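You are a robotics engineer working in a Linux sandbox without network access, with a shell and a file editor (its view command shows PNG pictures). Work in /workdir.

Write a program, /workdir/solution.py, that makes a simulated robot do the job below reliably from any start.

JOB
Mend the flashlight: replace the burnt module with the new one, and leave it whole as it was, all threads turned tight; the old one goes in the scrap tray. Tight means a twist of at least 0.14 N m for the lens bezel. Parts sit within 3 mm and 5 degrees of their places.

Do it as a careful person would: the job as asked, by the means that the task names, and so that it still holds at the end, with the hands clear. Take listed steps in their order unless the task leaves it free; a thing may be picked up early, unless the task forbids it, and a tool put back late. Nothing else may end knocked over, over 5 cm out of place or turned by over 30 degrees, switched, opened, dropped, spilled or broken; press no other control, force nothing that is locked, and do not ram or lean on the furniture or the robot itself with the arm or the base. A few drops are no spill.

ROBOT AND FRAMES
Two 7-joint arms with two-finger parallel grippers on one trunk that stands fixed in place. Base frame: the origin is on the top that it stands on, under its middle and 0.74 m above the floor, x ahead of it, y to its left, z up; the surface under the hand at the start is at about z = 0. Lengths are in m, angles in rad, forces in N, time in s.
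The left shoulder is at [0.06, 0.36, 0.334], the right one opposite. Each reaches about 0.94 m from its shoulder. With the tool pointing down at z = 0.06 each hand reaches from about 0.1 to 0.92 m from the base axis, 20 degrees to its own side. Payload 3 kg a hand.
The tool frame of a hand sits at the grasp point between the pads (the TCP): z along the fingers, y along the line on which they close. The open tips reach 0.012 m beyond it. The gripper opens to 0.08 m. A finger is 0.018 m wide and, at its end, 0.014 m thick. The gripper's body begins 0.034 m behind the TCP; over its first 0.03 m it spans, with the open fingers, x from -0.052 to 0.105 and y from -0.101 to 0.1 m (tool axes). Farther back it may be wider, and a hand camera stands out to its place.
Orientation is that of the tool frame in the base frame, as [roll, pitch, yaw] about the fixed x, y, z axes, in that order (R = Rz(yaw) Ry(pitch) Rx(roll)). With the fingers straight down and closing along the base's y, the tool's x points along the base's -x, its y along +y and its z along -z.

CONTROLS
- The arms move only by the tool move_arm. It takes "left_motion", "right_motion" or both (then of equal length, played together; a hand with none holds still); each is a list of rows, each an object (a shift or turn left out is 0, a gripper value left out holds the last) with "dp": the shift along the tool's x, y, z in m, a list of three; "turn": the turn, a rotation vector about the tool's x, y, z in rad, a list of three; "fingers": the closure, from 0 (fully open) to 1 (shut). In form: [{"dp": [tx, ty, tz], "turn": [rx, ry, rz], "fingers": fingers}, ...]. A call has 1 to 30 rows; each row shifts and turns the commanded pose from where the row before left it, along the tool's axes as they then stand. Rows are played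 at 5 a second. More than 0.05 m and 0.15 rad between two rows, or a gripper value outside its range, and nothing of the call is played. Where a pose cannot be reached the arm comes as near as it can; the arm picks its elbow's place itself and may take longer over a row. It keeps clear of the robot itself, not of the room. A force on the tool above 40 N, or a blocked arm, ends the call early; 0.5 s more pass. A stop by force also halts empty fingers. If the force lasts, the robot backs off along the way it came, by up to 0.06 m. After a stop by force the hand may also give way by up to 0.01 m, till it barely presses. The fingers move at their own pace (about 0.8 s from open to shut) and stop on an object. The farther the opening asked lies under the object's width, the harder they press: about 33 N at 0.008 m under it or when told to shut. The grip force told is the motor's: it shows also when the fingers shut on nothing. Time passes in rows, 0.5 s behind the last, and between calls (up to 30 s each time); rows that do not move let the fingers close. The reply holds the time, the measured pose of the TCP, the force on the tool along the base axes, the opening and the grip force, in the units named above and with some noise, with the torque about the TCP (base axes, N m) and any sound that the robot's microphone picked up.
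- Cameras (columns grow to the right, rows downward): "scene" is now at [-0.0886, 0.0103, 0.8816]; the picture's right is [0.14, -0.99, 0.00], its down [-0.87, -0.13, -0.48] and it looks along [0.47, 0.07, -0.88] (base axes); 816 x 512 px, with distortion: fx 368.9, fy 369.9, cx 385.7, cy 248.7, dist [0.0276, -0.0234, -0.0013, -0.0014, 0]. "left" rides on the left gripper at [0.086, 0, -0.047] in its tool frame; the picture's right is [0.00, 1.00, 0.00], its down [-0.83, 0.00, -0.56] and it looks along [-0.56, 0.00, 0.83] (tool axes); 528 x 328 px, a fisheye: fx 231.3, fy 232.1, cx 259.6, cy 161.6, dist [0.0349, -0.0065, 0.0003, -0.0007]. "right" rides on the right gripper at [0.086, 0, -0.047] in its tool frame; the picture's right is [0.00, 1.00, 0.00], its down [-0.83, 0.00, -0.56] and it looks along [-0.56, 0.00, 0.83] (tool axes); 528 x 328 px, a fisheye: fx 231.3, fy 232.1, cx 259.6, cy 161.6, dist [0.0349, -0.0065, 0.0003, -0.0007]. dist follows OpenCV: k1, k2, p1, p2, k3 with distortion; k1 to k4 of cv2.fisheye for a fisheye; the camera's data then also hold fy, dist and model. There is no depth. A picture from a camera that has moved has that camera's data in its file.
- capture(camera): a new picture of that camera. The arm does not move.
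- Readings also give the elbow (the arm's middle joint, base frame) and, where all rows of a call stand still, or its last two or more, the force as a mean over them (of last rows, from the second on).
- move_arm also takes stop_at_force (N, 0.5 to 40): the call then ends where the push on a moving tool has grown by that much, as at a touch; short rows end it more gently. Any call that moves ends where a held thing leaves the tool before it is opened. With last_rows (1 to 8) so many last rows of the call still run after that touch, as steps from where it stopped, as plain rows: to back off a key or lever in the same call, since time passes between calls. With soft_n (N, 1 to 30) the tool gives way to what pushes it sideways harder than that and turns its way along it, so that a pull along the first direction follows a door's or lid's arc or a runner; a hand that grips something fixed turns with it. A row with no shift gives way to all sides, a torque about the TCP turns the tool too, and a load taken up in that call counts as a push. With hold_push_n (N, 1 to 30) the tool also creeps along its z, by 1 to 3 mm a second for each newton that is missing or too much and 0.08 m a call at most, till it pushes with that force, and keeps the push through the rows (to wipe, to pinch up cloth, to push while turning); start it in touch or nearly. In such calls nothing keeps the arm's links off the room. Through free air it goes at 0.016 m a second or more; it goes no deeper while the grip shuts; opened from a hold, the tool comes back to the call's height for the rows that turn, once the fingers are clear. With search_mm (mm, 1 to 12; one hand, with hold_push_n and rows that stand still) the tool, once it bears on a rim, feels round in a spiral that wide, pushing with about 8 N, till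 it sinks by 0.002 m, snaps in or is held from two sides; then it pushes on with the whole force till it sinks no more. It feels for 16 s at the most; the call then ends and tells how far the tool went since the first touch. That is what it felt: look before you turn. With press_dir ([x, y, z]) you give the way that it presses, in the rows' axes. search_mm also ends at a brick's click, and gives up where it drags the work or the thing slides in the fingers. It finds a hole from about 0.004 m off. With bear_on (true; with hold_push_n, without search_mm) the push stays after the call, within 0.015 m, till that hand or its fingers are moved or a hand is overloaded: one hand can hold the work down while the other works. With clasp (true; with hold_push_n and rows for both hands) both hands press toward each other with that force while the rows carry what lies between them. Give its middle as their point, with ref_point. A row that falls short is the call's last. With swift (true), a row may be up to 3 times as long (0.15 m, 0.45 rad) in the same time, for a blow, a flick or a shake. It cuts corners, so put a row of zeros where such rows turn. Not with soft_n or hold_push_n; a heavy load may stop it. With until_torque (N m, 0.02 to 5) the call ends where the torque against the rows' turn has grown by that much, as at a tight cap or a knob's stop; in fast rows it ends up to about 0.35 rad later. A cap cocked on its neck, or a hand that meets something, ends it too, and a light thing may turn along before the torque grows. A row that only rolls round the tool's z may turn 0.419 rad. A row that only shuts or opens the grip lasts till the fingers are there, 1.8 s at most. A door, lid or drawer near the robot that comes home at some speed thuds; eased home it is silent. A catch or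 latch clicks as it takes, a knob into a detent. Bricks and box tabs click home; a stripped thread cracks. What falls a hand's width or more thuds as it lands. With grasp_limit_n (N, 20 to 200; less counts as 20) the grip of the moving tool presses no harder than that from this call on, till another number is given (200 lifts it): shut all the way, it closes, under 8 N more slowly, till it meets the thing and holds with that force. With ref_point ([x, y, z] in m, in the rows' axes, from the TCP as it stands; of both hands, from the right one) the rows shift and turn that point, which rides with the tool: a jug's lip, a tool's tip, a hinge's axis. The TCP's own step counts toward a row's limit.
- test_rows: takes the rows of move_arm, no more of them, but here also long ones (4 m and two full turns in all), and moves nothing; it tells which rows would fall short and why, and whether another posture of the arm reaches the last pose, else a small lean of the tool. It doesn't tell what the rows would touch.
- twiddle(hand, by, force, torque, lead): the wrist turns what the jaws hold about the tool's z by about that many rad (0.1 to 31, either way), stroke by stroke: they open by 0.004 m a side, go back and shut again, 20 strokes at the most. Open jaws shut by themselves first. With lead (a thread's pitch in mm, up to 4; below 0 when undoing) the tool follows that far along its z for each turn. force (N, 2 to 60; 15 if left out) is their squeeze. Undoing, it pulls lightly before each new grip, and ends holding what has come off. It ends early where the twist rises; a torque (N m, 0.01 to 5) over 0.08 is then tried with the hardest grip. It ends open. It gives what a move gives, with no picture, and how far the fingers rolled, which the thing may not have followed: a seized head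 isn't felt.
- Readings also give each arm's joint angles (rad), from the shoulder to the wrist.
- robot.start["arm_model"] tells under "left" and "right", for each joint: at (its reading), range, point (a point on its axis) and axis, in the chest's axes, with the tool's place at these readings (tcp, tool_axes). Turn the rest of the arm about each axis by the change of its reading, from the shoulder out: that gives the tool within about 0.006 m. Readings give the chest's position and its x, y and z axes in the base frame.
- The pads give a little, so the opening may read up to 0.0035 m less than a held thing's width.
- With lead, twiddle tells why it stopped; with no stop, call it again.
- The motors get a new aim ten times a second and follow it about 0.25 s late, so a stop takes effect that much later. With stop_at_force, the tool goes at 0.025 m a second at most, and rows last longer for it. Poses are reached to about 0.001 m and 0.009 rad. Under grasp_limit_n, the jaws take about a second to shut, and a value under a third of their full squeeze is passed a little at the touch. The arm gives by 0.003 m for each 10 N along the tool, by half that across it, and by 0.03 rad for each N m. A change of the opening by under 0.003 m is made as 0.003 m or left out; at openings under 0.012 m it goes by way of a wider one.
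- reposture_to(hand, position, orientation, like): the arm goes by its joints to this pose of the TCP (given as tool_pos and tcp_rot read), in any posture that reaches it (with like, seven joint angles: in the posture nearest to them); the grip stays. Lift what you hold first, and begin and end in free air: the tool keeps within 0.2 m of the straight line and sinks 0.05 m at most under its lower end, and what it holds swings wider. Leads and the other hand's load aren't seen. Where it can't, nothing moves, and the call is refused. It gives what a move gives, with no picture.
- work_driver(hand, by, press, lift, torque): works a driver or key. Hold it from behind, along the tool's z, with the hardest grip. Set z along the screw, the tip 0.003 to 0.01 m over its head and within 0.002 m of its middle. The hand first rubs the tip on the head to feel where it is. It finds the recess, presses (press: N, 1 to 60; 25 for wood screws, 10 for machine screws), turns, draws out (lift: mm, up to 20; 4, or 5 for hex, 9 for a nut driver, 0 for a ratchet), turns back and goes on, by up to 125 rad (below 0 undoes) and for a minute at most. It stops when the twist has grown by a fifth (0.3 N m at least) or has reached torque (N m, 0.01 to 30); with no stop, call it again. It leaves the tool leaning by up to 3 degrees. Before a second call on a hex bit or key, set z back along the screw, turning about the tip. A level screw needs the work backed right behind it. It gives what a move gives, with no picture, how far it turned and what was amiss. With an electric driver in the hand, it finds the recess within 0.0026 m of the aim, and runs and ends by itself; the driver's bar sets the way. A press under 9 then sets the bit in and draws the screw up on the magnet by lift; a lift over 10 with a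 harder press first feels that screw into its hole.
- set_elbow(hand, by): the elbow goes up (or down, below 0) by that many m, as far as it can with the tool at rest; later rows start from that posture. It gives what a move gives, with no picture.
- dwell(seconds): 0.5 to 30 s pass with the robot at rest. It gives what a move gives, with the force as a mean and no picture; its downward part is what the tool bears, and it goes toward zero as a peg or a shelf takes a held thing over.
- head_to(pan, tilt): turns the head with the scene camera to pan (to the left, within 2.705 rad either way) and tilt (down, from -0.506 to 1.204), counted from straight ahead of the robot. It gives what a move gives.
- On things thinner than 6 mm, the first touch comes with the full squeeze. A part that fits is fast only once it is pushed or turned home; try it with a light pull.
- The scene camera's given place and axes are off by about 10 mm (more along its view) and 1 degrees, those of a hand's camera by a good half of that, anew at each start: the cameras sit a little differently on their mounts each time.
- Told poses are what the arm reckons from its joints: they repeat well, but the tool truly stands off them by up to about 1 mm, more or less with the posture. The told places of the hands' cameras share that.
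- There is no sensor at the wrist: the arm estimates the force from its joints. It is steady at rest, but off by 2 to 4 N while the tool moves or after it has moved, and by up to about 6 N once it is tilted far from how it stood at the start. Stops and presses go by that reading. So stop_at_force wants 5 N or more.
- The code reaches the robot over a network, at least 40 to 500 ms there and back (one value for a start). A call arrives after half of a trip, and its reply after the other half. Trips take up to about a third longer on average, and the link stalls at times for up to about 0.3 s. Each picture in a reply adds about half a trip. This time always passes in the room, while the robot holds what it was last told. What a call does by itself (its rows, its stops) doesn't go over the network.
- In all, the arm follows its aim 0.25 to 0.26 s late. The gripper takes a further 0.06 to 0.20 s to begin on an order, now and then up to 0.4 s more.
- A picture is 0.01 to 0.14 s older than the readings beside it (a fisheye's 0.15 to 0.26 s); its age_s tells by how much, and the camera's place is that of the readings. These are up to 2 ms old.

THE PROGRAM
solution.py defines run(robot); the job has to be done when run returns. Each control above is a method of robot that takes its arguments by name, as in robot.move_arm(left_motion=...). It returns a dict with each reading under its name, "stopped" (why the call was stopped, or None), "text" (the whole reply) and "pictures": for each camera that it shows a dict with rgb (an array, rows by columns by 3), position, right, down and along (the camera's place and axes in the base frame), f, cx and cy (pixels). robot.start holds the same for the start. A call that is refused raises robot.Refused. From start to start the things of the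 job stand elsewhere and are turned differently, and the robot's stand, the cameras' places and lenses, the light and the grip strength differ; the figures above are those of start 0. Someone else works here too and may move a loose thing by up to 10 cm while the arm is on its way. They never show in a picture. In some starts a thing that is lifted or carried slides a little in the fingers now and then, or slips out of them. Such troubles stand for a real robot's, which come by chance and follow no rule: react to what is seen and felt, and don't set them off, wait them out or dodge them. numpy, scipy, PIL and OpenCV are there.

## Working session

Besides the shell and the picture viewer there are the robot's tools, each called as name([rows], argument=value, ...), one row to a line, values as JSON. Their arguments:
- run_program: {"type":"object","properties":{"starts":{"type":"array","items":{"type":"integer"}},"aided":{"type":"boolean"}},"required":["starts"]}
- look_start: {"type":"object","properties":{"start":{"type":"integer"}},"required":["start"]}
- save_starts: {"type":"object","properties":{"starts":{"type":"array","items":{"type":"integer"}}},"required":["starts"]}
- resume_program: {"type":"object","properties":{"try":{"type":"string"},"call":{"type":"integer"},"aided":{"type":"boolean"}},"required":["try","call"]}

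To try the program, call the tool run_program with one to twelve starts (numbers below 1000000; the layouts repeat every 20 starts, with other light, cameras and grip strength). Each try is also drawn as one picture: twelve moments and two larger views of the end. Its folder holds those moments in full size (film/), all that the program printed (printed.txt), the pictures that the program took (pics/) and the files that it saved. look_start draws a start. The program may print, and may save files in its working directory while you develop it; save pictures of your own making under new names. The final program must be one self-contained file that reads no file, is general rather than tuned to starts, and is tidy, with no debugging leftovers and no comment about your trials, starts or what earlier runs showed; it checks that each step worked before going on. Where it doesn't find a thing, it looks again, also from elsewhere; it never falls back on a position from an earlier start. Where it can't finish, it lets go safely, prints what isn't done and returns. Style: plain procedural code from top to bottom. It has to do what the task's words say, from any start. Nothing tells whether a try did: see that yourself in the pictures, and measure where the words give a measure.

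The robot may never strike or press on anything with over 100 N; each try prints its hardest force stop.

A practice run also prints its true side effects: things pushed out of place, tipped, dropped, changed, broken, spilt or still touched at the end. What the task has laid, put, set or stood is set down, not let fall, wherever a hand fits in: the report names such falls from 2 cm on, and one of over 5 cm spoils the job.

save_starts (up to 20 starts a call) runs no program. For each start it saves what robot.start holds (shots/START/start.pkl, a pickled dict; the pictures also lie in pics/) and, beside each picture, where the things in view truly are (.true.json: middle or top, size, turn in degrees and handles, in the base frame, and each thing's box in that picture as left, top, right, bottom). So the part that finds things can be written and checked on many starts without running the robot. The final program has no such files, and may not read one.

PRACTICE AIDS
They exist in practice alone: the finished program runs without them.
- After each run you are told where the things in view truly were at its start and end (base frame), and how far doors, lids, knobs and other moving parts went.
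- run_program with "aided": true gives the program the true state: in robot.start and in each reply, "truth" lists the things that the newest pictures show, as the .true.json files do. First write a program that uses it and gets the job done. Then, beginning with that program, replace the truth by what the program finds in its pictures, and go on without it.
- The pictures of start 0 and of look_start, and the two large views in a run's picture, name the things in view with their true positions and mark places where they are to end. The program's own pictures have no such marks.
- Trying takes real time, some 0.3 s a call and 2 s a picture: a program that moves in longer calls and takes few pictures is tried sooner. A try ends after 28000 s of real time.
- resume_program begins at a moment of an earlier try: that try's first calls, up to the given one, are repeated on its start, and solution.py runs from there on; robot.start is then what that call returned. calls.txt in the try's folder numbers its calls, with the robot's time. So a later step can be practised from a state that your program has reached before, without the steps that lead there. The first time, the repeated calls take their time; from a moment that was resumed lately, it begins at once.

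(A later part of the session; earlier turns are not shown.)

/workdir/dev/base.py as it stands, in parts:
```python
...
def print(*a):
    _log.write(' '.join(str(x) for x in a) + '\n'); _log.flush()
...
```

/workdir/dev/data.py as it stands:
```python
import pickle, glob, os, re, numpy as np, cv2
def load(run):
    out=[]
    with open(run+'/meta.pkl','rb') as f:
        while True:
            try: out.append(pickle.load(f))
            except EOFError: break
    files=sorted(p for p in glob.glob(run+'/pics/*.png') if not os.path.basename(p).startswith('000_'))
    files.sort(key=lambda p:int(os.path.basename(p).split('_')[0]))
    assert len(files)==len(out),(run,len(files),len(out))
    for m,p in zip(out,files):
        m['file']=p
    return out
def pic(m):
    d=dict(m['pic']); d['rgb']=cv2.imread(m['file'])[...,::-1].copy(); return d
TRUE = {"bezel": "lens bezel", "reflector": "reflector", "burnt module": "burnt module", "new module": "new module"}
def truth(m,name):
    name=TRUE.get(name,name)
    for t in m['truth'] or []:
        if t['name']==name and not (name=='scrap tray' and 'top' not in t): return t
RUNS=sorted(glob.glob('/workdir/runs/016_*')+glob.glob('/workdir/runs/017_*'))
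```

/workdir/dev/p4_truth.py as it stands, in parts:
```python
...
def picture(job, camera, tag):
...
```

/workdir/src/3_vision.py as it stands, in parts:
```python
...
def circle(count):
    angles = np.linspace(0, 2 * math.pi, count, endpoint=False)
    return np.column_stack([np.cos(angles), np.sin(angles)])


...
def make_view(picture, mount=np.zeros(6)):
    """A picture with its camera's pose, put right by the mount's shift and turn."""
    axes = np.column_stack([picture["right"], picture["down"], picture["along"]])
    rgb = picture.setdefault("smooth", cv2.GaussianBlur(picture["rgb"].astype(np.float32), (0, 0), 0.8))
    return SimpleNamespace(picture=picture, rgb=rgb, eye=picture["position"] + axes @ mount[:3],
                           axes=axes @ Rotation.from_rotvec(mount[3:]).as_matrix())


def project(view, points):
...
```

View /workdir/runs/018_start23/film.png

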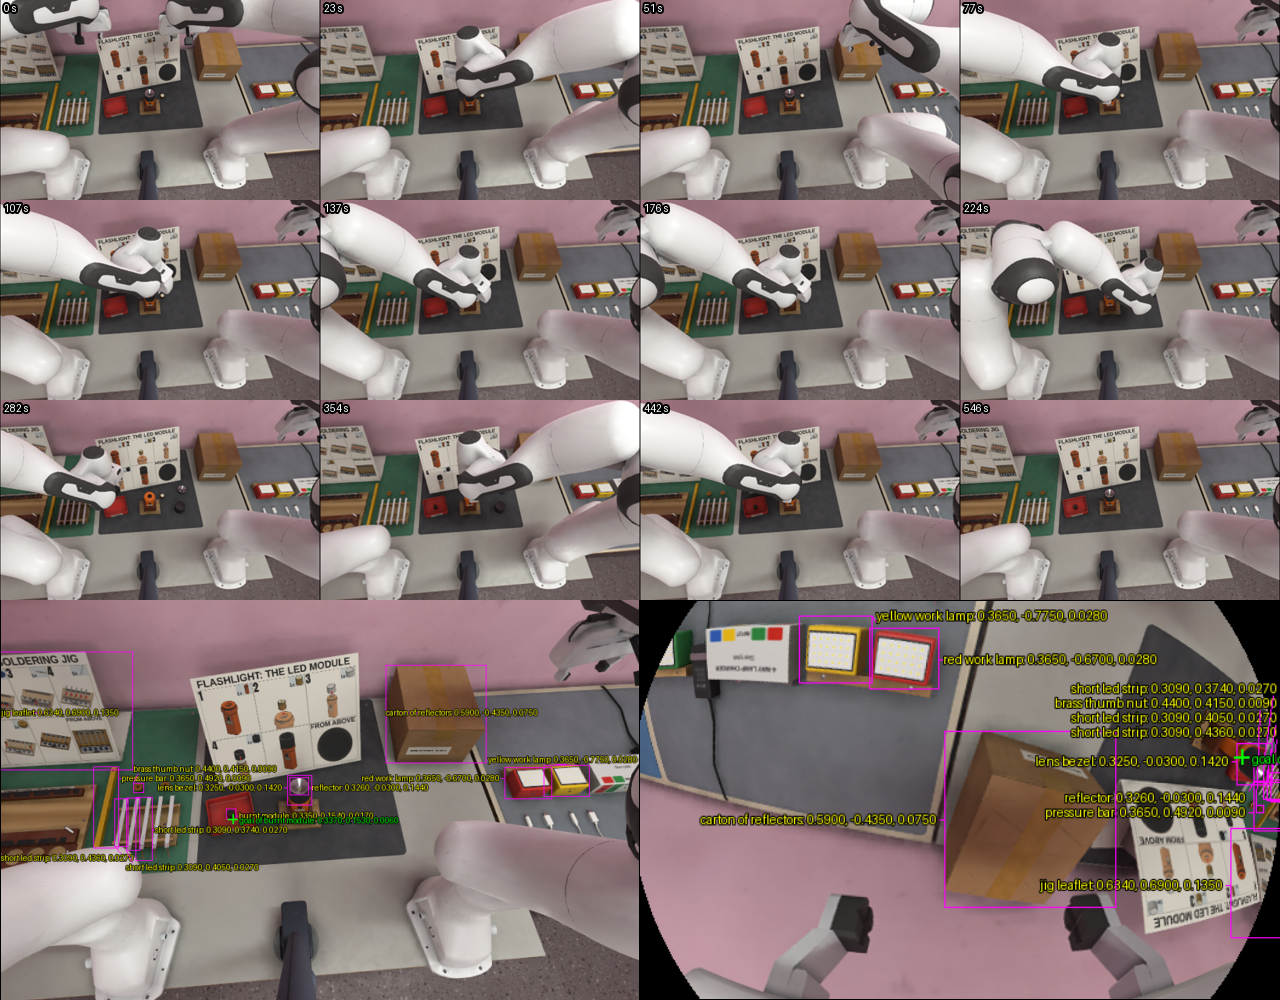

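run_program(starts=[40,41,42,44,45,46,47,48,49,50,51,52], aided=true)

```text
start 40: the program ran to its end; ended at 531 s after 269 calls; force stops 0; side effects: none; picture: runs/019_start40/film.png
truly, at the start (base frame, m): new module middle [0.45, 0.044, 0.013], turned 136.0 degrees; reflector middle [0.325, -0.03, 0.144], turned -90.0 degrees; lens bezel middle [0.325, -0.03, 0.142], turned -90.0 degrees; burnt module middle [0.325, -0.03, 0.131], turned -90.0 degrees; scrap tray top [0.358, 0.127, 0.006], turned -78.0 degrees; flashlight leaflet middle [0.619, -0.011, 0.135], turned -85.0 degrees; brass thumb nut middle [0.44, 0.34, 0.009], turned -90.0 degrees; short led strip middle [0.309, 0.312, 0.027], turned 180.0 degrees; short led strip middle [0.309, 0.343, 0.027], turned 180.0 degrees; scrap tray middle [0.358, 0.127, 0.016], turned -78.0 degrees; carton of reflectors middle [0.59, -0.435, 0.075], turned -94.0 degrees; short led strip middle [0.309, 0.374, 0.027], turned 180.0 degrees; brass thumb nut middle [0.44, 0.415, 0.009], turned -90.0 degrees; short led strip middle [0.309, 0.405, 0.027], turned 180.0 degrees; flashlight middle [0.325, -0.03, 0.071], turned -90.0 degrees; short led strip middle [0.309, 0.436, 0.027], turned 180.0 degrees
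truly, at the end (base frame, m): new module middle [0.325, -0.03, 0.131], turned 53.0 degrees; reflector middle [0.325, -0.03, 0.144], turned -47.0 degrees; lens bezel middle [0.325, -0.03, 0.142], turned -104.0 degrees; burnt module middle [0.359, 0.128, 0.017], turned -99.0 degrees; scrap tray top [0.358, 0.127, 0.006], turned -78.0 degrees; red work lamp middle [0.365, -0.67, 0.028], turned -90.0 degrees; pressure bar middle [0.365, 0.492, 0.009], turned 0.0 degrees; jig leaflet middle [0.634, 0.69, 0.135], turned -90.0 degrees; carton of reflectors middle [0.59, -0.435, 0.075], turned -94.0 degrees; short led strip middle [0.309, 0.436, 0.027], turned 180.0 degrees; short led strip middle [0.309, 0.405, 0.027], turned 180.0 degrees; yellow work lamp middle [0.365, -0.775, 0.028], turned -90.0 degrees; brass thumb nut middle [0.44, 0.415, 0.009], turned -90.0 degrees; short led strip middle [0.309, 0.374, 0.027], turned 180.0 degrees
The flashlight is mended and the burnt module is in the scrap tray.

start 41: the program ran to its end; ended at 425 s after 257 calls; force stops 0; side effects: none; picture: runs/019_start41/film.png
truly, at the start (base frame, m): new module middle [0.27, -0.115, 0.013], turned -87.0 degrees; reflector middle [0.325, -0.03, 0.144], turned -90.0 degrees; lens bezel middle [0.325, -0.03, 0.142], turned -90.0 degrees; scrap tray top [0.285, 0.129, 0.006], turned -74.0 degrees; carton of reflectors middle [0.59, -0.435, 0.075], turned -94.0 degrees; flashlight leaflet middle [0.544, -0.002, 0.135], turned -88.0 degrees; brass thumb nut middle [0.44, 0.34, 0.009], turned -90.0 degrees; brass thumb nut middle [0.44, 0.415, 0.009], turned -90.0 degrees; short led strip middle [0.309, 0.312, 0.027], turned 180.0 degrees; short led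 strip middle [0.309, 0.343, 0.027], turned 180.0 degrees; short led strip middle [0.309, 0.374, 0.027], turned 180.0 degrees; flashlight middle [0.325, -0.03, 0.071], turned -90.0 degrees; scrap tray middle [0.285, 0.129, 0.016], turned -74.0 degrees; short led strip middle [0.309, 0.405, 0.027], turned 180.0 degrees
truly, at the end (base frame, m): new module middle [0.325, -0.03, 0.131], turned 144.0 degrees; reflector middle [0.326, -0.03, 0.144], turned -81.0 degrees; lens bezel middle [0.325, -0.03, 0.142], turned -122.0 degrees; burnt module middle [0.284, 0.129, 0.017], turned -99.0 degrees; scrap tray top [0.285, 0.129, 0.006], turned -74.0 degrees; red work lamp middle [0.365, -0.67, 0.028], turned -90.0 degrees; pressure bar middle [0.365, 0.492, 0.009], turned 0.0 degrees; jig leaflet middle [0.634, 0.69, 0.135], turned -90.0 degrees; carton of reflectors middle [0.59, -0.435, 0.075], turned -94.0 degrees; short led strip middle [0.309, 0.436, 0.027], turned 180.0 degrees; yellow work lamp middle [0.365, -0.775, 0.028], turned -90.0 degrees; short led strip middle [0.309, 0.405, 0.027], turned 180.0 degrees; brass thumb nut middle [0.44, 0.415, 0.009], turned -90.0 degrees; short led strip middle [0.309, 0.374, 0.027], turned 180.0 degrees
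The flashlight is mended and the burnt module is in the scrap tray.

start 42: the program ran to its end; ended at 501 s after 246 calls; force stops 0; side effects: none; picture: runs/019_start42/film.png
truly, at the start (base frame, m): new module middle [0.235, 0.075, 0.013], turned 137.0 degrees; reflector middle [0.325, 0.07, 0.144], turned -90.0 degrees; lens bezel middle [0.325, 0.07, 0.142], turned -90.0 degrees; scrap tray top [0.403, -0.079, 0.006], turned -113.0 degrees; flashlight leaflet middle [0.624, 0.053, 0.135], turned -87.0 degrees; brass thumb nut middle [0.44, 0.44, 0.009], turned -90.0 degrees; carton of reflectors middle [0.59, -0.335, 0.075], turned -94.0 degrees; brass thumb nut middle [0.44, 0.515, 0.009], turned -90.0 degrees; short led strip middle [0.309, 0.412, 0.027], turned 180.0 degrees; short led strip middle [0.309, 0.443, 0.027], turned 180.0 degrees; short led strip middle [0.309, 0.474, 0.027], turned 180.0 degrees; short led strip middle [0.309, 0.505, 0.027], turned 180.0 degrees; short led strip middle [0.309, 0.536, 0.027], turned 180.0 degrees; scrap tray middle [0.403, -0.079, 0.016], turned -113.0 degrees; pressure bar middle [0.365, 0.592, 0.009], turned 0.0 degrees; flashlight middle [0.325, 0.07, 0.071], turned -90.0 degrees
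truly, at the end (base frame, m): new module middle [0.325, 0.07, 0.131], turned -126.0 degrees; reflector middle [0.325, 0.07, 0.144], turned -92.0 degrees; lens bezel middle [0.325, 0.07, 0.142], turned -142.0 degrees; burnt module middle [0.403, -0.079, 0.017], turned -89.0 degrees; scrap tray top [0.403, -0.079, 0.006], turned -113.0 degrees; red work lamp middle [0.365, -0.57, 0.028], turned -90.0 degrees; yellow work lamp middle [0.365, -0.675, 0.028], turned -90.0 degrees; short led strip middle [0.309, 0.536, 0.027], turned 180.0 degrees; short led strip middle [0.309, 0.505, 0.027], turned 180.0 degrees; pressure bar middle [0.365, 0.592, 0.009], turned 0.0 degrees; brass thumb nut middle [0.44, 0.515, 0.009], turned -90.0 degrees; short led strip middle [0.309, 0.474, 0.027], turned 180.0 degrees; short led strip middle [0.309, 0.443, 0.027], turned 180.0 degrees; brass thumb nut middle [0.44, 0.44, 0.009], turned -90.0 degrees; short led strip middle [0.309, 0.412, 0.027], turned 180.0 degrees; jig leaflet middle [0.634, 0.79, 0.135], turned -90.0 degrees
The flashlight is mended and the burnt module is in the scrap tray.

start 44: the program ran to its end; ended at 446 s after 270 calls; force stops 0; side effects: none; picture: runs/019_start44/film.png
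truly, at the start (base frame, m): new module middle [0.235, -0.133, 0.013], turned 133.0 degrees; reflector middle [0.325, -0.13, 0.144], turned -90.0 degrees; lens bezel middle [0.325, -0.13, 0.142], turned -90.0 degrees; burnt module middle [0.325, -0.13, 0.131], turned -90.0 degrees; scrap tray top [0.392, 0.035, 0.006], turned -102.0 degrees; flashlight middle [0.325, -0.13, 0.071], turned -90.0 degrees; flashlight leaflet middle [0.597, -0.146, 0.135], turned -97.0 degrees; carton of reflectors middle [0.59, -0.535, 0.075], turned -94.0 degrees; scrap tray middle [0.392, 0.035, 0.016], turned -102.0 degrees; brass thumb nut middle [0.44, 0.24, 0.009], turned -90.0 degrees; short led strip middle [0.309, 0.212, 0.027], turned 180.0 degrees
truly, at the end (base frame, m): new module middle [0.325, -0.13, 0.131], turned 22.0 degrees; reflector middle [0.325, -0.13, 0.144], turned -93.0 degrees; lens bezel middle [0.325, -0.13, 0.142], turned -123.0 degrees; burnt module middle [0.39, 0.035, 0.017], turned -50.0 degrees; scrap tray top [0.392, 0.035, 0.006], turned -102.0 degrees; carton of reflectors middle [0.59, -0.535, 0.075], turned -94.0 degrees; jig leaflet middle [0.634, 0.59, 0.135], turned -90.0 degrees; red work lamp middle [0.365, -0.77, 0.028], turned -90.0 degrees; pressure bar middle [0.365, 0.392, 0.009], turned 0.0 degrees
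The flashlight is mended and the burnt module is in the scrap tray.

start 45: the program ran to its end; ended at 685 s after 322 calls; force stops 0; side effects: none; picture: runs/019_start45/film.png
truly, at the start (base frame, m): new module middle [0.435, -0.025, 0.013], turned -78.0 degrees; reflector middle [0.325, -0.03, 0.144], turned -90.0 degrees; lens bezel middle [0.325, -0.03, 0.142], turned -90.0 degrees; burnt module middle [0.325, -0.03, 0.131], turned -90.0 degrees; scrap tray top [0.294, 0.091, 0.006], turned -73.0 degrees; brass thumb nut middle [0.44, 0.34, 0.009], turned -90.0 degrees; brass thumb nut middle [0.44, 0.415, 0.009], turned -90.0 degrees; flashlight leaflet middle [0.616, -0.043, 0.135], turned -96.0 degrees; carton of reflectors middle [0.59, -0.435, 0.075], turned -94.0 degrees; short led strip middle [0.31, 0.312, 0.027], turned 180.0 degrees; short led strip middle [0.31, 0.343, 0.027], turned 180.0 degrees; short led strip middle [0.31, 0.374, 0.027], turned 180.0 degrees; short led strip middle [0.31, 0.405, 0.027], turned 180.0 degrees; short led strip middle [0.31, 0.436, 0.027], turned 180.0 degrees; pressure bar middle [0.365, 0.492, 0.009], turned 0.0 degrees; flashlight middle [0.325, -0.03, 0.071], turned -90.0 degrees
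truly, at the end (base frame, m): new module middle [0.497, -0.112, 0.013], turned -144.0 degrees; reflector middle [0.435, 0.149, 0.016], turned -109.0 degrees; lens bezel middle [0.375, -0.191, 0.023], turned -130.0 degrees; burnt module middle [0.294, 0.091, 0.017], turned -99.0 degrees; scrap tray top [0.294, 0.091, 0.006], turned -73.0 degrees; red work lamp middle [0.365, -0.67, 0.028], turned -90.0 degrees; carton of reflectors middle [0.59, -0.435, 0.075], turned -94.0 degrees; pressure bar middle [0.365, 0.492, 0.009], turned 0.0 degrees; jig leaflet middle [0.634, 0.69, 0.135], turned -90.0 degrees; short led strip middle [0.31, 0.436, 0.027], turned 180.0 degrees; yellow work lamp middle [0.365, -0.775, 0.028], turned -90.0 degrees; short led strip middle [0.31, 0.405, 0.027], turned 180.0 degrees; brass thumb nut middle [0.44, 0.415, 0.009], turned -90.0 degrees; short led strip middle [0.31, 0.374, 0.027], turned 180.0 degrees
Stopped because the new module could not be brought to the flashlight. Not done: seat the new module, seat the reflector, set the bezel on, screw the bezel tight.

start 46: the program ran to its end; ended at 466 s after 270 calls; force stops 0; side effects: none; picture: runs/019_start46/film.png
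truly, at the start (base frame, m): new module middle [0.272, -0.005, 0.013], turned 54.0 degrees; reflector middle [0.325, 0.07, 0.144], turned -90.0 degrees; lens bezel middle [0.325, 0.07, 0.142], turned -90.0 degrees; burnt module middle [0.325, 0.07, 0.131], turned -90.0 degrees; scrap tray top [0.427, 0.153, 0.006], turned -93.0 degrees; flashlight leaflet middle [0.612, 0.044, 0.135], turned -91.0 degrees; carton of reflectors middle [0.59, -0.335, 0.075], turned -94.0 degrees; brass thumb nut middle [0.44, 0.44, 0.009], turned -90.0 degrees; short led strip middle [0.309, 0.412, 0.027], turned 180.0 degrees; short led strip middle [0.309, 0.443, 0.027], turned 180.0 degrees; brass thumb nut middle [0.44, 0.515, 0.009], turned -90.0 degrees; short led strip middle [0.309, 0.474, 0.027], turned 180.0 degrees; short led strip middle [0.309, 0.505, 0.027], turned 180.0 degrees; short led strip middle [0.309, 0.536, 0.027], turned 180.0 degrees
truly, at the end (base frame, m): new module middle [0.325, 0.07, 0.131], turned 63.0 degrees; reflector middle [0.325, 0.07, 0.144], turned -94.0 degrees; lens bezel middle [0.325, 0.07, 0.142], turned -124.0 degrees; burnt module middle [0.428, 0.154, 0.017], turned 169.0 degrees; scrap tray top [0.427, 0.153, 0.006], turned -93.0 degrees; red work lamp middle [0.365, -0.57, 0.028], turned -90.0 degrees; yellow work lamp middle [0.365, -0.675, 0.028], turned -90.0 degrees; short led strip middle [0.309, 0.536, 0.027], turned 180.0 degrees; short led strip middle [0.309, 0.505, 0.027], turned 180.0 degrees; pressure bar middle [0.365, 0.592, 0.009], turned 0.0 degrees; brass thumb nut middle [0.44, 0.515, 0.009], turned -90.0 degrees; short led strip middle [0.309, 0.474, 0.027], turned 180.0 degrees; short led strip middle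 [0.309, 0.443, 0.027], turned 180.0 degrees; brass thumb nut middle [0.44, 0.44, 0.009], turned -90.0 degrees; short led strip middle [0.309, 0.412, 0.027], turned 180.0 degrees; jig leaflet middle [0.634, 0.79, 0.135], turned -90.0 degrees
The flashlight is mended and the burnt module is in the scrap tray.

start 47: the program ran to its end; ended at 497 s after 262 calls; force stops 0; side effects: none; picture: runs/019_start47/film.png
truly, at the start (base frame, m): new module middle [0.315, -0.191, 0.013], turned 102.0 degrees; reflector middle [0.325, -0.03, 0.144], turned -90.0 degrees; lens bezel middle [0.325, -0.03, 0.142], turned -90.0 degrees; burnt module middle [0.325, -0.03, 0.131], turned -90.0 degrees; scrap tray top [0.357, 0.094, 0.006], turned -105.0 degrees; flashlight leaflet middle [0.584, -0.001, 0.135], turned -97.0 degrees; carton of reflectors middle [0.59, -0.435, 0.075], turned -94.0 degrees; brass thumb nut middle [0.44, 0.34, 0.009], turned -90.0 degrees; scrap tray middle [0.357, 0.094, 0.016], turned -105.0 degrees; flashlight middle [0.325, -0.03, 0.071], turned -90.0 degrees; brass thumb nut middle [0.44, 0.415, 0.009], turned -90.0 degrees; short led strip middle [0.309, 0.312, 0.027], turned 180.0 degrees
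truly, at the end (base frame, m): new module middle [0.325, -0.03, 0.131], turned 120.0 degrees; reflector middle [0.325, -0.03, 0.144], turned -161.0 degrees; lens bezel middle [0.325, -0.03, 0.142], turned -123.0 degrees; burnt module middle [0.358, 0.094, 0.017], turned -59.0 degrees; scrap tray top [0.357, 0.094, 0.006], turned -105.0 degrees; red work lamp middle [0.365, -0.67, 0.028], turned -90.0 degrees; pressure bar middle [0.365, 0.492, 0.009], turned 0.0 degrees; jig leaflet middle [0.634, 0.69, 0.135], turned -90.0 degrees; carton of reflectors middle [0.59, -0.435, 0.075], turned -94.0 degrees; short led strip middle [0.309, 0.436, 0.027], turned 180.0 degrees; short led strip middle [0.309, 0.405, 0.027], turned 180.0 degrees; yellow work lamp middle [0.365, -0.775, 0.028], turned -90.0 degrees; brass thumb nut middle [0.44, 0.415, 0.009], turned -90.0 degrees; short led strip middle [0.309, 0.374, 0.027], turned 180.0 degrees
The flashlight is mended and the burnt module is in the scrap tray.

start 48: the program ran to its end; ended at 471 s after 243 calls; force stops 0; side effects: none; picture: runs/019_start48/film.png
truly, at the start (base frame, m): new module middle [0.326, -0.158, 0.013], turned 73.0 degrees; reflector middle [0.325, -0.03, 0.144], turned -90.0 degrees; lens bezel middle [0.325, -0.03, 0.142], turned -90.0 degrees; burnt module middle [0.325, -0.03, 0.131], turned -90.0 degrees; scrap tray top [0.321, 0.148, 0.006], turned -89.0 degrees; carton of reflectors middle [0.59, -0.435, 0.075], turned -94.0 degrees; flashlight leaflet middle [0.565, -0.046, 0.135], turned -91.0 degrees; brass thumb nut middle [0.44, 0.34, 0.009], turned -90.0 degrees; flashlight middle [0.325, -0.03, 0.071], turned -90.0 degrees
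truly, at the end (base frame, m): new module middle [0.325, -0.03, 0.131], turned -150.0 degrees; reflector middle [0.325, -0.03, 0.144], turned -91.0 degrees; lens bezel middle [0.325, -0.03, 0.142], turned -123.0 degrees; burnt module middle [0.32, 0.149, 0.017], turned -50.0 degrees; scrap tray top [0.321, 0.148, 0.006], turned -89.0 degrees; red work lamp middle [0.365, -0.67, 0.028], turned -90.0 degrees; pressure bar middle [0.365, 0.492, 0.009], turned 0.0 degrees; carton of reflectors middle [0.59, -0.435, 0.075], turned -94.0 degrees; jig leaflet middle [0.634, 0.69, 0.135], turned -90.0 degrees; short led strip middle [0.31, 0.436, 0.027], turned 180.0 degrees; short led strip middle [0.31, 0.405, 0.027], turned 180.0 degrees; yellow work lamp middle [0.365, -0.775, 0.028], turned -90.0 degrees; brass thumb nut middle [0.44, 0.415, 0.009], turned -90.0 degrees; short led strip middle [0.31, 0.374, 0.027], turned 180.0 degrees
The flashlight is mended and the burnt module is in the scrap tray.

start 49: the program ran to its end; ended at 448 s after 259 calls; force stops 0; side effects: none; picture: runs/019_start49/film.png
truly, at the start (base frame, m): new module middle [0.282, -0.056, 0.013], turned 17.0 degrees; reflector middle [0.325, 0.02, 0.144], turned -90.0 degrees; lens bezel middle [0.325, 0.02, 0.142], turned -90.0 degrees; burnt module middle [0.325, 0.02, 0.131], turned -90.0 degrees; scrap tray top [0.374, 0.172, 0.006], turned -96.0 degrees; flashlight leaflet middle [0.576, 0.006, 0.135], turned -93.0 degrees; carton of reflectors middle [0.59, -0.385, 0.075], turned -94.0 degrees; brass thumb nut middle [0.44, 0.39, 0.009], turned -90.0 degrees; scrap tray middle [0.374, 0.172, 0.016], turned -96.0 degrees; brass thumb nut middle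 [0.44, 0.465, 0.009], turned -90.0 degrees; short led strip middle [0.309, 0.362, 0.027], turned 180.0 degrees; short led strip middle [0.309, 0.393, 0.027], turned 180.0 degrees; short led strip middle [0.309, 0.424, 0.027], turned 180.0 degrees; flashlight middle [0.325, 0.02, 0.071], turned -90.0 degrees; short led strip middle [0.309, 0.455, 0.027], turned 180.0 degrees; short led strip middle [0.309, 0.486, 0.027], turned 180.0 degrees
truly, at the end (base frame, m): new module middle [0.325, 0.02, 0.131], turned 15.0 degrees; reflector middle [0.325, 0.02, 0.144], turned -101.0 degrees; lens bezel middle [0.325, 0.02, 0.142], turned -134.0 degrees; burnt module middle [0.374, 0.173, 0.017], turned -49.0 degrees; scrap tray top [0.374, 0.172, 0.006], turned -96.0 degrees; red work lamp middle [0.365, -0.62, 0.028], turned -90.0 degrees; pressure bar middle [0.365, 0.542, 0.009], turned 0.0 degrees; short led strip middle [0.309, 0.486, 0.027], turned 180.0 degrees; yellow work lamp middle [0.365, -0.725, 0.028], turned -90.0 degrees; short led strip middle [0.309, 0.455, 0.027], turned 180.0 degrees; brass thumb nut middle [0.44, 0.465, 0.009], turned -90.0 degrees; short led strip middle [0.309, 0.424, 0.027], turned 180.0 degrees; jig leaflet middle [0.634, 0.74, 0.135], turned -90.0 degrees; carton of reflectors middle [0.59, -0.385, 0.075], turned -94.0 degrees; short led strip middle [0.309, 0.393, 0.027], turned 180.0 degrees; brass thumb nut middle [0.44, 0.39, 0.009], turned -90.0 degrees
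The flashlight is mended and the burnt module is in the scrap tray.

start 50: the program ran to its end; ended at 449 s after 245 calls; force stops 0; side effects: none; picture: runs/019_start50/film.png
truly, at the start (base frame, m): new module middle [0.35, 0.004, 0.013], turned 168.0 degrees; reflector middle [0.275, 0.07, 0.144], turned -90.0 degrees; lens bezel middle [0.275, 0.07, 0.142], turned -90.0 degrees; burnt module middle [0.275, 0.07, 0.131], turned -90.0 degrees; scrap tray top [0.261, 0.216, 0.006], turned -76.0 degrees; flashlight leaflet middle [0.542, 0.062, 0.135], turned -79.0 degrees; carton of reflectors middle [0.54, -0.335, 0.075], turned -94.0 degrees; brass thumb nut middle [0.39, 0.44, 0.009], turned -90.0 degrees; short led strip middle [0.259, 0.412, 0.027], turned 180.0 degrees; short led strip middle [0.259, 0.443, 0.027], turned 180.0 degrees; short led strip middle [0.259, 0.474, 0.027], turned 180.0 degrees; brass thumb nut middle [0.39, 0.515, 0.009], turned -90.0 degrees
truly, at the end (base frame, m): new module middle [0.275, 0.07, 0.131], turned 177.0 degrees; reflector middle [0.276, 0.07, 0.144], turned -102.0 degrees; lens bezel middle [0.275, 0.07, 0.142], turned -123.0 degrees; burnt module middle [0.26, 0.216, 0.017], turned -60.0 degrees; scrap tray top [0.261, 0.216, 0.006], turned -76.0 degrees; red work lamp middle [0.315, -0.57, 0.028], turned -90.0 degrees; yellow work lamp middle [0.315, -0.675, 0.028], turned -90.0 degrees; brass thumb nut middle [0.39, 0.515, 0.009], turned -90.0 degrees; short led strip middle [0.259, 0.536, 0.027], turned 180.0 degrees; pressure bar middle [0.315, 0.592, 0.009], turned 0.0 degrees; short led strip middle [0.259, 0.505, 0.027], turned 180.0 degrees; short led strip middle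 [0.259, 0.474, 0.027], turned 180.0 degrees; brass thumb nut middle [0.39, 0.44, 0.009], turned -90.0 degrees; jig leaflet middle [0.584, 0.79, 0.135], turned -90.0 degrees; short led strip middle [0.259, 0.443, 0.027], turned 180.0 degrees; carton of reflectors middle [0.54, -0.335, 0.075], turned -94.0 degrees
The flashlight is mended and the burnt module is in the scrap tray.

start 51: the program ran to its end; ended at 605 s after 274 calls; force stops 0; side effects: none; picture: runs/019_start51/film.png
truly, at the start (base frame, m): new module middle [0.215, 0.044, 0.013], turned -135.0 degrees; reflector middle [0.275, 0.02, 0.144], turned -90.0 degrees; lens bezel middle [0.275, 0.02, 0.142], turned -90.0 degrees; burnt module middle [0.275, 0.02, 0.131], turned -90.0 degrees; scrap tray top [0.242, 0.193, 0.006], turned -85.0 degrees; flashlight leaflet middle [0.509, 0.004, 0.135], turned -86.0 degrees; flashlight middle [0.275, 0.02, 0.071], turned -90.0 degrees; brass thumb nut middle [0.39, 0.39, 0.009], turned -90.0 degrees; brass thumb nut middle [0.39, 0.465, 0.009], turned -90.0 degrees; jig leaflet middle [0.584, 0.74, 0.135], turned -90.0 degrees
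truly, at the end (base frame, m): new module middle [0.275, 0.02, 0.131], turned -79.0 degrees; reflector middle [0.275, 0.021, 0.144], turned 67.0 degrees; lens bezel middle [0.275, 0.02, 0.142], turned -122.0 degrees; burnt module middle [0.241, 0.194, 0.017], turned -68.0 degrees; scrap tray top [0.242, 0.193, 0.006], turned -85.0 degrees; red work lamp middle [0.315, -0.62, 0.028], turned -90.0 degrees; jig leaflet middle [0.584, 0.74, 0.135], turned -90.0 degrees; pressure bar middle [0.315, 0.542, 0.009], turned 0.0 degrees; carton of reflectors middle [0.54, -0.385, 0.075], turned -94.0 degrees; brass thumb nut middle [0.39, 0.465, 0.009], turned -90.0 degrees; yellow work lamp middle [0.315, -0.725, 0.028], turned -90.0 degrees; short led strip middle [0.259, 0.486, 0.027], turned 180.0 degrees; short led strip middle [0.259, 0.455, 0.027], turned 180.0 degrees; short led strip middle [0.259, 0.424, 0.027], turned 180.0 degrees; brass thumb nut middle [0.39, 0.39, 0.009], turned -90.0 degrees; short led strip middle [0.259, 0.393, 0.027], turned 180.0 degrees
The flashlight is mended and the burnt module is in the scrap tray.

start 52: the program ran to its end; ended at 423 s after 255 calls; force stops 0; side effects: none; picture: runs/019_start52/film.png
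truly, at the start (base frame, m): new module middle [0.423, 0.044, 0.013], turned -170.0 degrees; reflector middle [0.325, 0.07, 0.144], turned -90.0 degrees; lens bezel middle [0.325, 0.07, 0.142], turned -90.0 degrees; scrap tray top [0.236, -0.031, 0.006], turned 175.0 degrees; carton of reflectors middle [0.59, -0.335, 0.075], turned -94.0 degrees; flashlight leaflet middle [0.57, 0.037, 0.135], turned -91.0 degrees; brass thumb nut middle [0.44, 0.44, 0.009], turned -90.0 degrees; brass thumb nut middle [0.44, 0.515, 0.009], turned -90.0 degrees
truly, at the end (base frame, m): new module middle [0.325, 0.07, 0.131], turned -103.0 degrees; reflector middle [0.325, 0.071, 0.144], turned -92.0 degrees; lens bezel middle [0.325, 0.07, 0.142], turned -123.0 degrees; burnt module middle [0.235, -0.031, 0.017], turned -100.0 degrees; scrap tray top [0.236, -0.031, 0.006], turned 175.0 degrees; red work lamp middle [0.365, -0.57, 0.028], turned -90.0 degrees; yellow work lamp middle [0.365, -0.675, 0.028], turned -90.0 degrees; short led strip middle [0.31, 0.536, 0.027], turned 180.0 degrees; short led strip middle [0.31, 0.505, 0.027], turned 180.0 degrees; pressure bar middle [0.365, 0.592, 0.009], turned 0.0 degrees; short led strip middle [0.31, 0.474, 0.027], turned 180.0 degrees; brass thumb nut middle [0.44, 0.515, 0.009], turned -90.0 degrees; short led strip middle [0.31, 0.443, 0.027], turned 180.0 degrees; brass thumb nut middle [0.44, 0.44, 0.009], turned -90.0 degrees; short led strip middle [0.31, 0.412, 0.027], turned 180.0 degrees; jig leaflet middle [0.634, 0.79, 0.135], turned -90.0 degrees
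The flashlight is mended and the burnt module is in the scrap tray.
```

```bash
cd /workdir/runs/019_start45; grep -v "^   mv" log.txt | sed -n '/BRING new/,$p' | cut -c1-200 | head -40; grep -A12 -m2 "BRING new" log.txt | tail -14 | cut -c1-250
```

```text
BRING new module flashlight left [ 0.4349 -0.0258  0.0255] 3.6652 0.0 0.0228
  pic left take/bring new  [0.435, -0.025, 0.013] 0 | refl [0.435, 0.149, 0.016] 0 | lens [0.375, -0.191, 0.023] 0 | burn [0.294, 0.091, 0.017] 0
SEE new module expected [ 0.4349 -0.0258  0.013 ] near [ 0.4357 -0.0251  0.013 ] 0.9774
PUT new module flashlight [ 0.3254 -0.0304  0.1435] (np.float64(4.537856055185257), 0.0) 0.0045
LOST new module [ 0.435  -0.0246  0.1961]
BRING new module flashlight left [ 0.435  -0.0246  0.0255] 3.6652 0.0 0.0229
  pic left take/bring new  [0.497, -0.112, 0.013] 90 | refl [0.435, 0.149, 0.016] 0 | lens [0.375, -0.191, 0.023] 0 | burn [0.294, 0.091, 0.017] 0
SEE new module expected [ 0.435  -0.0246  0.013 ] near [ 0.429  -0.0246  0.013 ] 0.0201
SEE new module wide [ 0.5373 -0.3323  0.013 ] 0.2505
LOOK ROUND new module
  pic left overlook/<genexpr> new  [0.497, -0.112, 0.013] 90 | refl [0.435, 0.149, 0.016] 0 | lens [0.375, -0.191, 0.023] 0 | burn [0.294, 0.091, 0.017] 0
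SEE new module expected None near None 0.0
SEE new module wide [ 0.5007 -0.1747  0.013 ] 0.2899
  pic left overlook/<genexpr> new  [0.497, -0.112, 0.013] 90 | refl [0.435, 0.149, 0.016] 0 | lens [0.375, -0.191, 0.023] 0 | burn [0.294, 0.091, 0.017] 0
SEE new module expected None near None 0.0
SEE new module wide [ 0.5069 -0.1551  0.013 ] 0.2735
  pic left overlook/<genexpr> new  [0.497, -0.112, 0.013] 90 | refl [0.435, 0.149, 0.016] 0 | lens [0.375, -0.191, 0.023] 0 | burn [0.294, 0.091, 0.017] 0
SEE new module expected None near None 0.0
SEE new module wide [0.4516 0.1633 0.013 ] 0.2316
  pic left overlook/<genexpr> new  [0.497, -0.112, 0.013] 90 | refl [0.435, 0.149, 0.016] 0 | lens [0.375, -0.191, 0.023] 0 | burn [0.294, 0.091, 0.017] 0
SEE new module expected None near None 0.0
SEE new module wide [0.3283 0.2314 0.013 ] 0.1007
  pic left overlook/<genexpr> new  [0.497, -0.112, 0.013] 90 | refl [0.435, 0.149, 0.016] 0 | lens [0.375, -0.191, 0.023] 0 | burn [0.294, 0.091, 0.017] 0
SEE new module expected None near None 0.0
SEE new module wide [0.2738 0.0441 0.013 ] 0.243
  pic left overlook/<genexpr> new  [0.497, -0.112, 0.013] 90 | refl [0.435, 0.149, 0.016] 0 | lens [0.375, -0.191, 0.023] 0 | burn [0.294, 0.091, 0.017] 0
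SEE new module expected None near None 0.0
SEE new module wide [ 0.3311 -0.0959  0.013 ] 0.3646
  pic left overlook/<genexpr> new  [0.497, -0.112, 0.013] 90 | refl [0.435, 0.149, 0.016] 0 | lens [0.375, -0.191, 0.023] 0 | burn [0.294, 0.091, 0.017] 0
SEE new module expected None near None 0.0
SEE new module wide [ 0.4996 -0.1693  0.013 ] 0.3252
BRING new module flashlight left [ 0.435  -0.0246  0.0255] 3.6652 0.0 0.0229
  pic left take/bring new  [0.497, -0.112, 0.013] 90 | refl [0.435, 0.149, 0.016] 0 | lens [0.375, -0.191, 0.023] 0 | burn [0.294, 0.091, 0.017] 0
SEE new module expected [ 0.435  -0.0246  0.013 ] near [ 0.427  -0.0246  0.013 ] 0.0243
SEE new module wide [0.3416 0.0551 0.013 ] 0.3171
LOOK ROUND new module
  pic left overlook/<genexpr> new  [0.497, -0.112, 0.013] 90 | refl [0.435, 0.149, 0.016] 0 | lens [0.375, -0.191, 0.023] 0 | burn [0.294, 0.091, 0.017] 0
SEE new module expected None near None 0.0
SEE new module wide [ 0.5024 -0.1697  0.013 ] 0.3022
  pic left overlook/<genexpr> new  [0.497, -0.112, 0.013] 90 | refl [0.435, 0.149, 0.016] 0 | lens [0.375, -0.191, 0.023] 0 | burn [0.294, 0.091, 0.017] 0
--
BRING new module flashlight left [ 0.435  -0.0246  0.0255] 3.6652 0.0 0.0229
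   mv l 315.1 [0.4349, -0.0246, 0.196] F [1.9, 0.8, 0.2] Mz 0.03 w 0.0438 q [0.7, 0.2, 0.1, 2.3, -0.0, 0.7, -1.8]  
   mv l 316.4 [0.4351, -0.0244, 0.2249] F [2.4, 0.8, -0.5] Mz -0.02 w 0.0438 q [0.7, 0.1, 0.1, 2.2, -0.0, 0.8, -1.8]  
   mv l 317.6 [0.4351, -0.0246, 0.2252] F [2.5, 0.7, -0.4] Mz -0.01 w 0.0438 q [0.7, 0.1, 0.1, 2.2, -0.0, 0.8, -1.8]  
   mv l 320.1 [0.4349, -0.0247, 0.0909] F [1.8, 0.4, 0.3] Mz 0.0 w 0.0438 q [0.7, 0.4, 0.1, 2.3, -0.1, 0.5, -1.8]  
  pic left take/bring new  [0.497, -0.112, 0.013] 90 | refl [0.435, 0.149, 0.016] 0 | lens [0.375, -0.191, 0.023] 0 | burn [0.294, 0.091, 0.017] 0
SEE new module expected [ 0.435  -0.0246  0.013 ] near [ 0.429  -0.0246  0.013 ] 0.0201
SEE new module wide [ 0.5373 -0.3323  0.013 ] 0.2505
LOOK ROUND new module
   mv l 323.4 [0.435, -0.0245, 0.225] F [1.9, -1.2, -2.1] Mz -0.04 w 0.0438 q [0.6, 0.1, 0.2, 2.2, -0.0, 0.8, -1.8]  
   mv l 329.8 [0.4095, 0.0588, 0.3101] F [1.4, -0.2, -0.2] Mz 0.03 w 0.0438 q [0.5, -0.1, 0.1, 2.2, 0.2, 1.3, 0.6]  
  pic left overlook/<genexpr> new  [0.497, -0.112, 0.013] 90 | refl [0.435, 0.149, 0.016] 0 | lens [0.375, -0.191, 0.023] 0 | burn [0.294, 0.091, 0.017] 0
SEE new module expected None near None 0.0
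```

```bash
cd /workdir/runs; cat > ../dev/summ.py <<'EOF'
import sys,glob,re,numpy as np
runs=sorted(sum([glob.glob('/workdir/runs/'+a+'*') for a in sys.argv[1:]],[]))
S={}
def add(k,v): S.setdefault(k,[]).append(v)
num=lambda s:[float(x) for x in re.findall(r'-?\d+\.?\d*(?:e[-+]?\d+)?',s.replace('float64',''))]
for r in runs:
    ev=[]; L=open(r+'/log.txt').read().split('\n')
    for l in L:
        k=l.split(' ')[0]
        if k=='LAMP': add('lamp',num(l)[-1])
        if k=='MOUNT': add('mount q',num(l)[-1])
        if k=='LEAFLET': add('leaflet',num(l)[-1])
        if k=='CARTON': n=num(l); add('carton true' if abs(n[0]-0.265)<0.03 and abs(n[1]+0.405)<0.03 else 'carton false',n[-1])
        if k=='TRAY': add('tray',num(l)[-1])
        if k=='SEE':
            name=l.split(' ')[1]; n=num(l)
            if 'None near' not in l: add('see %s %s'%(name,'wide' if ' wide ' in l else 'near'),n[-1])
        if k=='SEATED': n=num(l); add('seated %s score'%l.split(' ')[1],n[-1]); add('seated %s mm'%l.split(' ')[1],1e3*np.hypot(n[0],n[1]))
        if k=='DOWN':
            n=num(l); add('down mm '+l.split(' ')[1],n[-1]*1e3)
            if n[0] or n[1] or n[-1]>0.0025: ev.append(l)
        if k=='RISEN': add('risen',num(l)[-1]*1e3)
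        if k=='PROUD': add('proud',num(l)[-1]*1e3)
        if k=='TIGHTEN': n=num(l); add('tight rise',n[0]); add('tight drop',n[1]); ev.append('T%.2f/%.2f'%tuple(n))
        if k=='TURNED' and 'stopped' in l: add('turned',num(l)[0]); ev.append('stop%.2f'%num(l)[0])
        if k in('BRING','PUT'): add('merit '+k,num(l)[-1]*1e3)
        if k in('MOVED','LOST','MISSED','LOOK','AWAY','STUCK'): ev.append(re.sub(r'\s+',' ',l)[:75])
        if 'NOTE' in l: ev.append('NOTE'+l.split('NOTE')[1][:60])
    ev=[e for i,e in enumerate(ev) if e not in ev[:i]]
    print(r.split('/')[-1],'|',' ; '.join(ev)[:420])
for k in sorted(S): print('%-26s n=%3d'%(k,len(S[k])),np.percentile(S[k],[0,10,50,90,100]).round(2))
EOF
python3 ../dev/summ.py 018 019
```

```text
018_start23 | stop18.91 ; T0.66/0.71
019_start40 | DOWN burnt module [0. 0.] 0.0031 ; MOVED reflector [ 0.4549 -0.1125 0.016 ] [ 0.451 -0.1026 0.016 ] ; MOVED reflector [ 0.451 -0.1026 0.016 ] [ 0.4191 -0.0186 0.016 ] ; stop18.93 ; T0.71/0.80
019_start41 | DOWN burnt module [0. 0.] 0.0032 ; DOWN bezel [0. 0.] 0.0044 ; DOWN bezel [0.0016 0.    ] 0.0045 ; DOWN bezel [0.0008 0.0014] 0.0015 ; stop18.90 ; T0.74/0.73
019_start42 | stop18.94 ; T0.90/0.95
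019_start44 | MISSED new module [ 0.2348 -0.1326 0.028 ] 0.0 ; MOVED new module [ 0.2349 -0.1331 0.013 ] [ 0.2529 -0.1872 0.013 ] ; stop18.96 ; T0.79/0.83
019_start45 | NOTE ['heard: thud'] ; LOST new module [ 0.435 -0.0246 0.1961] ; LOOK ROUND new module
019_start46 | stop19.11 ; T0.77/0.84
019_start47 | stop19.09 ; T1.16/1.24
019_start48 | stop19.08 ; T1.04/1.00
019_start49 | stop18.94 ; T0.77/0.73
019_start50 | stop18.92 ; T0.61/0.54
019_start51 | MISSED new module [0.215 0.0443 0.0283] 0.0 ; MOVED new module [0.2151 0.0441 0.013 ] [ 0.1687 -0.015 0.013 ] ; stop18.95 ; T0.81/0.85
019_start52 | stop18.95 ; T0.77/0.83
carton false               n= 13 [0.25 0.25 0.32 0.33 0.34]
carton true                n= 13 [0.45 0.45 0.48 0.5  0.55]
down mm bezel              n= 28 [-0.7  -0.63 -0.05  1.01  4.5 ]
down mm burnt              n= 13 [-0.4  -0.18  0.1   2.64  3.2 ]
down mm new                n= 12 [-0.4  -0.3   0.05  0.38  0.6 ]
down mm reflector          n= 25 [-0.8  -0.46  0.    0.46  1.  ]
lamp                       n= 13 [0.77 0.81 0.88 0.91 0.92]
leaflet                    n= 13 [0.82 0.84 0.92 0.95 0.95]
merit BRING                n= 92 [-0.6   4.5  22.9  28.68 29.9 ]
merit PUT                  n= 77 [-1.8   3.96 25.6  29.7  29.9 ]
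mount q                    n= 26 [0.87 0.89 0.94 0.97 0.98]
proud                      n= 12 [-1.6 -0.6  0.1  0.8  1.4]
risen                      n= 13 [4.   4.32 4.7  4.98 5.2 ]
seated bezel mm            n= 13 [0.92 1.31 1.75 3.17 3.85]
seated bezel score         n= 13 [0.27 0.45 0.96 1.   1.  ]
seated new mm              n= 12 [0.14 0.31 0.64 1.47 2.33]
seated new score           n= 12 [0.78 0.79 0.81 0.83 0.85]
seated reflector mm        n= 12 [0.22 0.22 0.64 1.23 1.7 ]
seated reflector score     n= 12 [0.69 0.74 0.82 0.98 0.99]
see bezel near             n= 25 [0.65 0.67 0.79 0.95 0.98]
see bezel wide             n= 11 [0.65 0.66 0.74 0.78 0.78]
see burnt near             n= 13 [0.77 0.79 0.97 1.   1.  ]
see new near               n= 26 [0.01 0.02 0.95 0.99 0.99]
see new wide               n= 89 [0.09 0.2  0.31 0.75 1.  ]
see reflector near         n= 27 [0.02 0.96 0.98 1.   1.  ]
see reflector wide         n=  1 [1. 1. 1. 1. 1.]
tight drop                 n= 12 [0.54 0.71 0.83 1.   1.24]
tight rise                 n= 12 [0.61 0.66 0.77 1.03 1.16]
tray                       n= 26 [0.72 0.94 0.99 1.   1.  ]
turned                     n= 12 [18.9  18.91 18.94 19.09 19.11]
```

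```bash
cd /workdir/dev; cat > lib2.py <<'EOF'
import sys, glob
sys.path.insert(0,'/workdir/dev')
from data import load, pic, truth
def dev(*a): pass
for _f in sorted(glob.glob('/workdir/src/[1-6]_*.py')): exec(compile(open(_f).read(),_f,'exec'))
def getpic(m):
    p=pic(m)
    for k in ('position','right','down','along'): p[k]=np.array(p[k],float)
    return p
def getview(m): return make_view(getpic(m), m['mount'] if m['mount'] is not None else np.zeros(6))
def draw(view, items, box=None, scale=3, gamma=0.6):
    im=(255*(view.picture['rgb'][...,::-1]/255.)**gamma).astype(np.uint8)
    x0,y0,x1,y1=box or (0,0,im.shape[1],im.shape[0])
    im=cv2.resize(im[y0:y1,x0:x1],None,fx=scale,fy=scale,interpolation=cv2.INTER_CUBIC)
    for px,col in items:
        for u,v in px:
            if np.isfinite(u): cv2.circle(im,(int(round(((u-x0+0.5)*scale-0.5)*16)),int(round(((v-y0+0.5)*scale-0.5)*16))),16,col,-1,cv2.LINE_AA,4)
    return im
def crop(v,c,half=45,scale=2.2,items=()):
    u=np.clip(np.nan_to_num(project(v,np.array(c[:3]))).astype(int),[half,half],[528-half,328-half]); return draw(v,items,(u[0]-half,u[1]-half,u[0]+half,u[1]+half),scale)
def sheet(ims,cols,out='/workdir/my/s1.png'):
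    ims=list(ims)+[0*ims[0]]*(-len(ims)%cols)
    cv2.imwrite(out,np.vstack([np.hstack(ims[k:k+cols]) for k in range(0,len(ims),cols)]))
EOF
cat > t1.py <<'EOF'
from lib2 import *
ms=[m for m in load('/workdir/runs/019_start45') if truth(m,'new module') and truth(m,'new module')['tilt']>45][:8]
print(truth(ms[0],'new module'))
top=np.hstack([draw(getview(m),[],None,1.5) for m in ms[1:3]])
row=np.hstack([crop(getview(m),truth(m,'new module')['centre'],22,4.5) for m in ms])
cv2.imwrite('/workdir/my/s1.png',np.vstack([top,row[:,:top.shape[1]]]))
EOF
python3 t1.py; grep -B6 -A1 "^LOST" ../runs/019_start45/log.txt | cut -c1-230;  grep -B3 -h "^LOST" ../runs/01[67]*/log.txt | cut -c1-170
```

```text
{'name': 'new module', 'centre': [0.497, -0.112, 0.013], 'size': [0.022, 0.022, 0.022], 'yaw': -144.0, 'tilt': 90, 'foot_top_z': [0.0, 0.026]}
SEE new module expected [ 0.4349 -0.0258  0.013 ] near [ 0.4357 -0.0251  0.013 ] 0.9774
   mv l 303.6 [0.4363, -0.0241, 0.0553] F [2.1, -1.6, 1.3] Mz 0.01 w 0.0437 q [0.7, 0.5, 0.1, 2.3, -0.1, 0.4, -1.8]  
   mv l 306.1 [0.4353, -0.0251, 0.0254] F [0.7, -0.6, 2.6] Mz -0.14 w 0.0437 q [0.7, 0.5, 0.1, 2.2, -0.1, 0.4, -1.8]  
   mv l 307.6 [0.4356, -0.0252, 0.0254] F [1.3, -0.7, 1.9] Mz 0.02 w 0.0207 q [0.7, 0.5, 0.1, 2.2, -0.1, 0.4, -1.8]  
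PUT new module flashlight [ 0.3254 -0.0304  0.1435] (np.float64(4.537856055185257), 0.0) 0.0045
   mv l 310.2 [0.435, -0.0246, 0.1961] F [1.9, 0.6, 0.2] Mz -0.01 w 0.0 q [0.7, 0.2, 0.1, 2.3, -0.0, 0.7, -1.8] STOP stopped in row 8 (left hand): the held thing left the tool; the commanded pose is now the  NOTE ['heard: thud']
LOST new module [ 0.435  -0.0246  0.1961]
   mv l 312.0 [0.4349, -0.0246, 0.1961] F [1.9, 0.8, 0.1] Mz 0.04 w 0.0798 q [0.7, 0.2, 0.1, 2.3, -0.0, 0.7, -1.8]  
   mv r 250.3 [0.2752, 0.2296, 0.0199] F [0.7, 0.6, 0.4] Mz 0.09 w 0.0439 q [0.8, 0.8, 0.4, 1.8, -0.5, 0.6, -0.7]  
  pic right gripped reflector new  [0.325, 0.07, 0.131] 0 | refl [0.275, 0.23, 0.017] 0 | lens [0.404, 0.22, 0.023] 0 | burn [0.402, -0.08, 0.017] 0
   mv r 252.0 [0.2749, 0.2306, 0.1029] F [0.6, 1.0, 0.4] Mz 0.01 w 0.0 q [0.7, 0.6, 0.5, 1.9, -0.5, 0.7, -0.7] STOP stopped in row 5 (right hand): the held thing left the
LOST reflector at [0.2749 0.2306 0.1029]
--
   mv r 346.1 [0.375, -0.1893, 0.0295] F [-0.3, -0.3, 0.1] Mz 0.14 w 0.0554 q [0.4, 0.3, 0.1, 2.8, -0.3, 0.1, -0.5]  
  pic right gripped bezel new  [0.325, -0.03, 0.131] 0 | refl [0.325, -0.031, 0.144] 0 | lens [0.375, -0.19, 0.023] 0 | burn [0.294, 0.122, 0.017] 0
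   mv r 348.8 [0.3749, -0.1889, 0.1371] F [-1.2, -0.6, 0.2] Mz 0.05 w 0.0 q [0.2, -0.2, 0.3, 2.9, 0.1, 0.4, -0.8] STOP stopped in row 6 (right hand): the held thing left 
LOST bezel at [ 0.3749 -0.1889  0.1371]
--
   mv l 260.7 [0.2528, 0.0222, 0.0283] F [0.1, -1.8, -0.5] Mz 0.04 w 0.0208 q [-1.2, -0.5, 2.5, 2.8, 0.0, -0.1, 1.3]  
  pic left gripped new module new  [0.253, 0.022, 0.013] 0 | refl [0.415, 0.14, 0.016] 0 | lens [0.316, -0.191, 0.023] 0 | burn [0.299, 0.125, 0.017] 0
   mv l 263.2 [0.2337, 0.0216, 0.0894] F [0.6, 0.0, -1.8] Mz 0.06 w 0.0 q [-0.6, -0.3, 1.9, 2.8, 0.0, 0.1, 1.3] STOP stopped in row 6 (left hand): the held thing left the
LOST new module at [0.2337 0.0216 0.0894]
```

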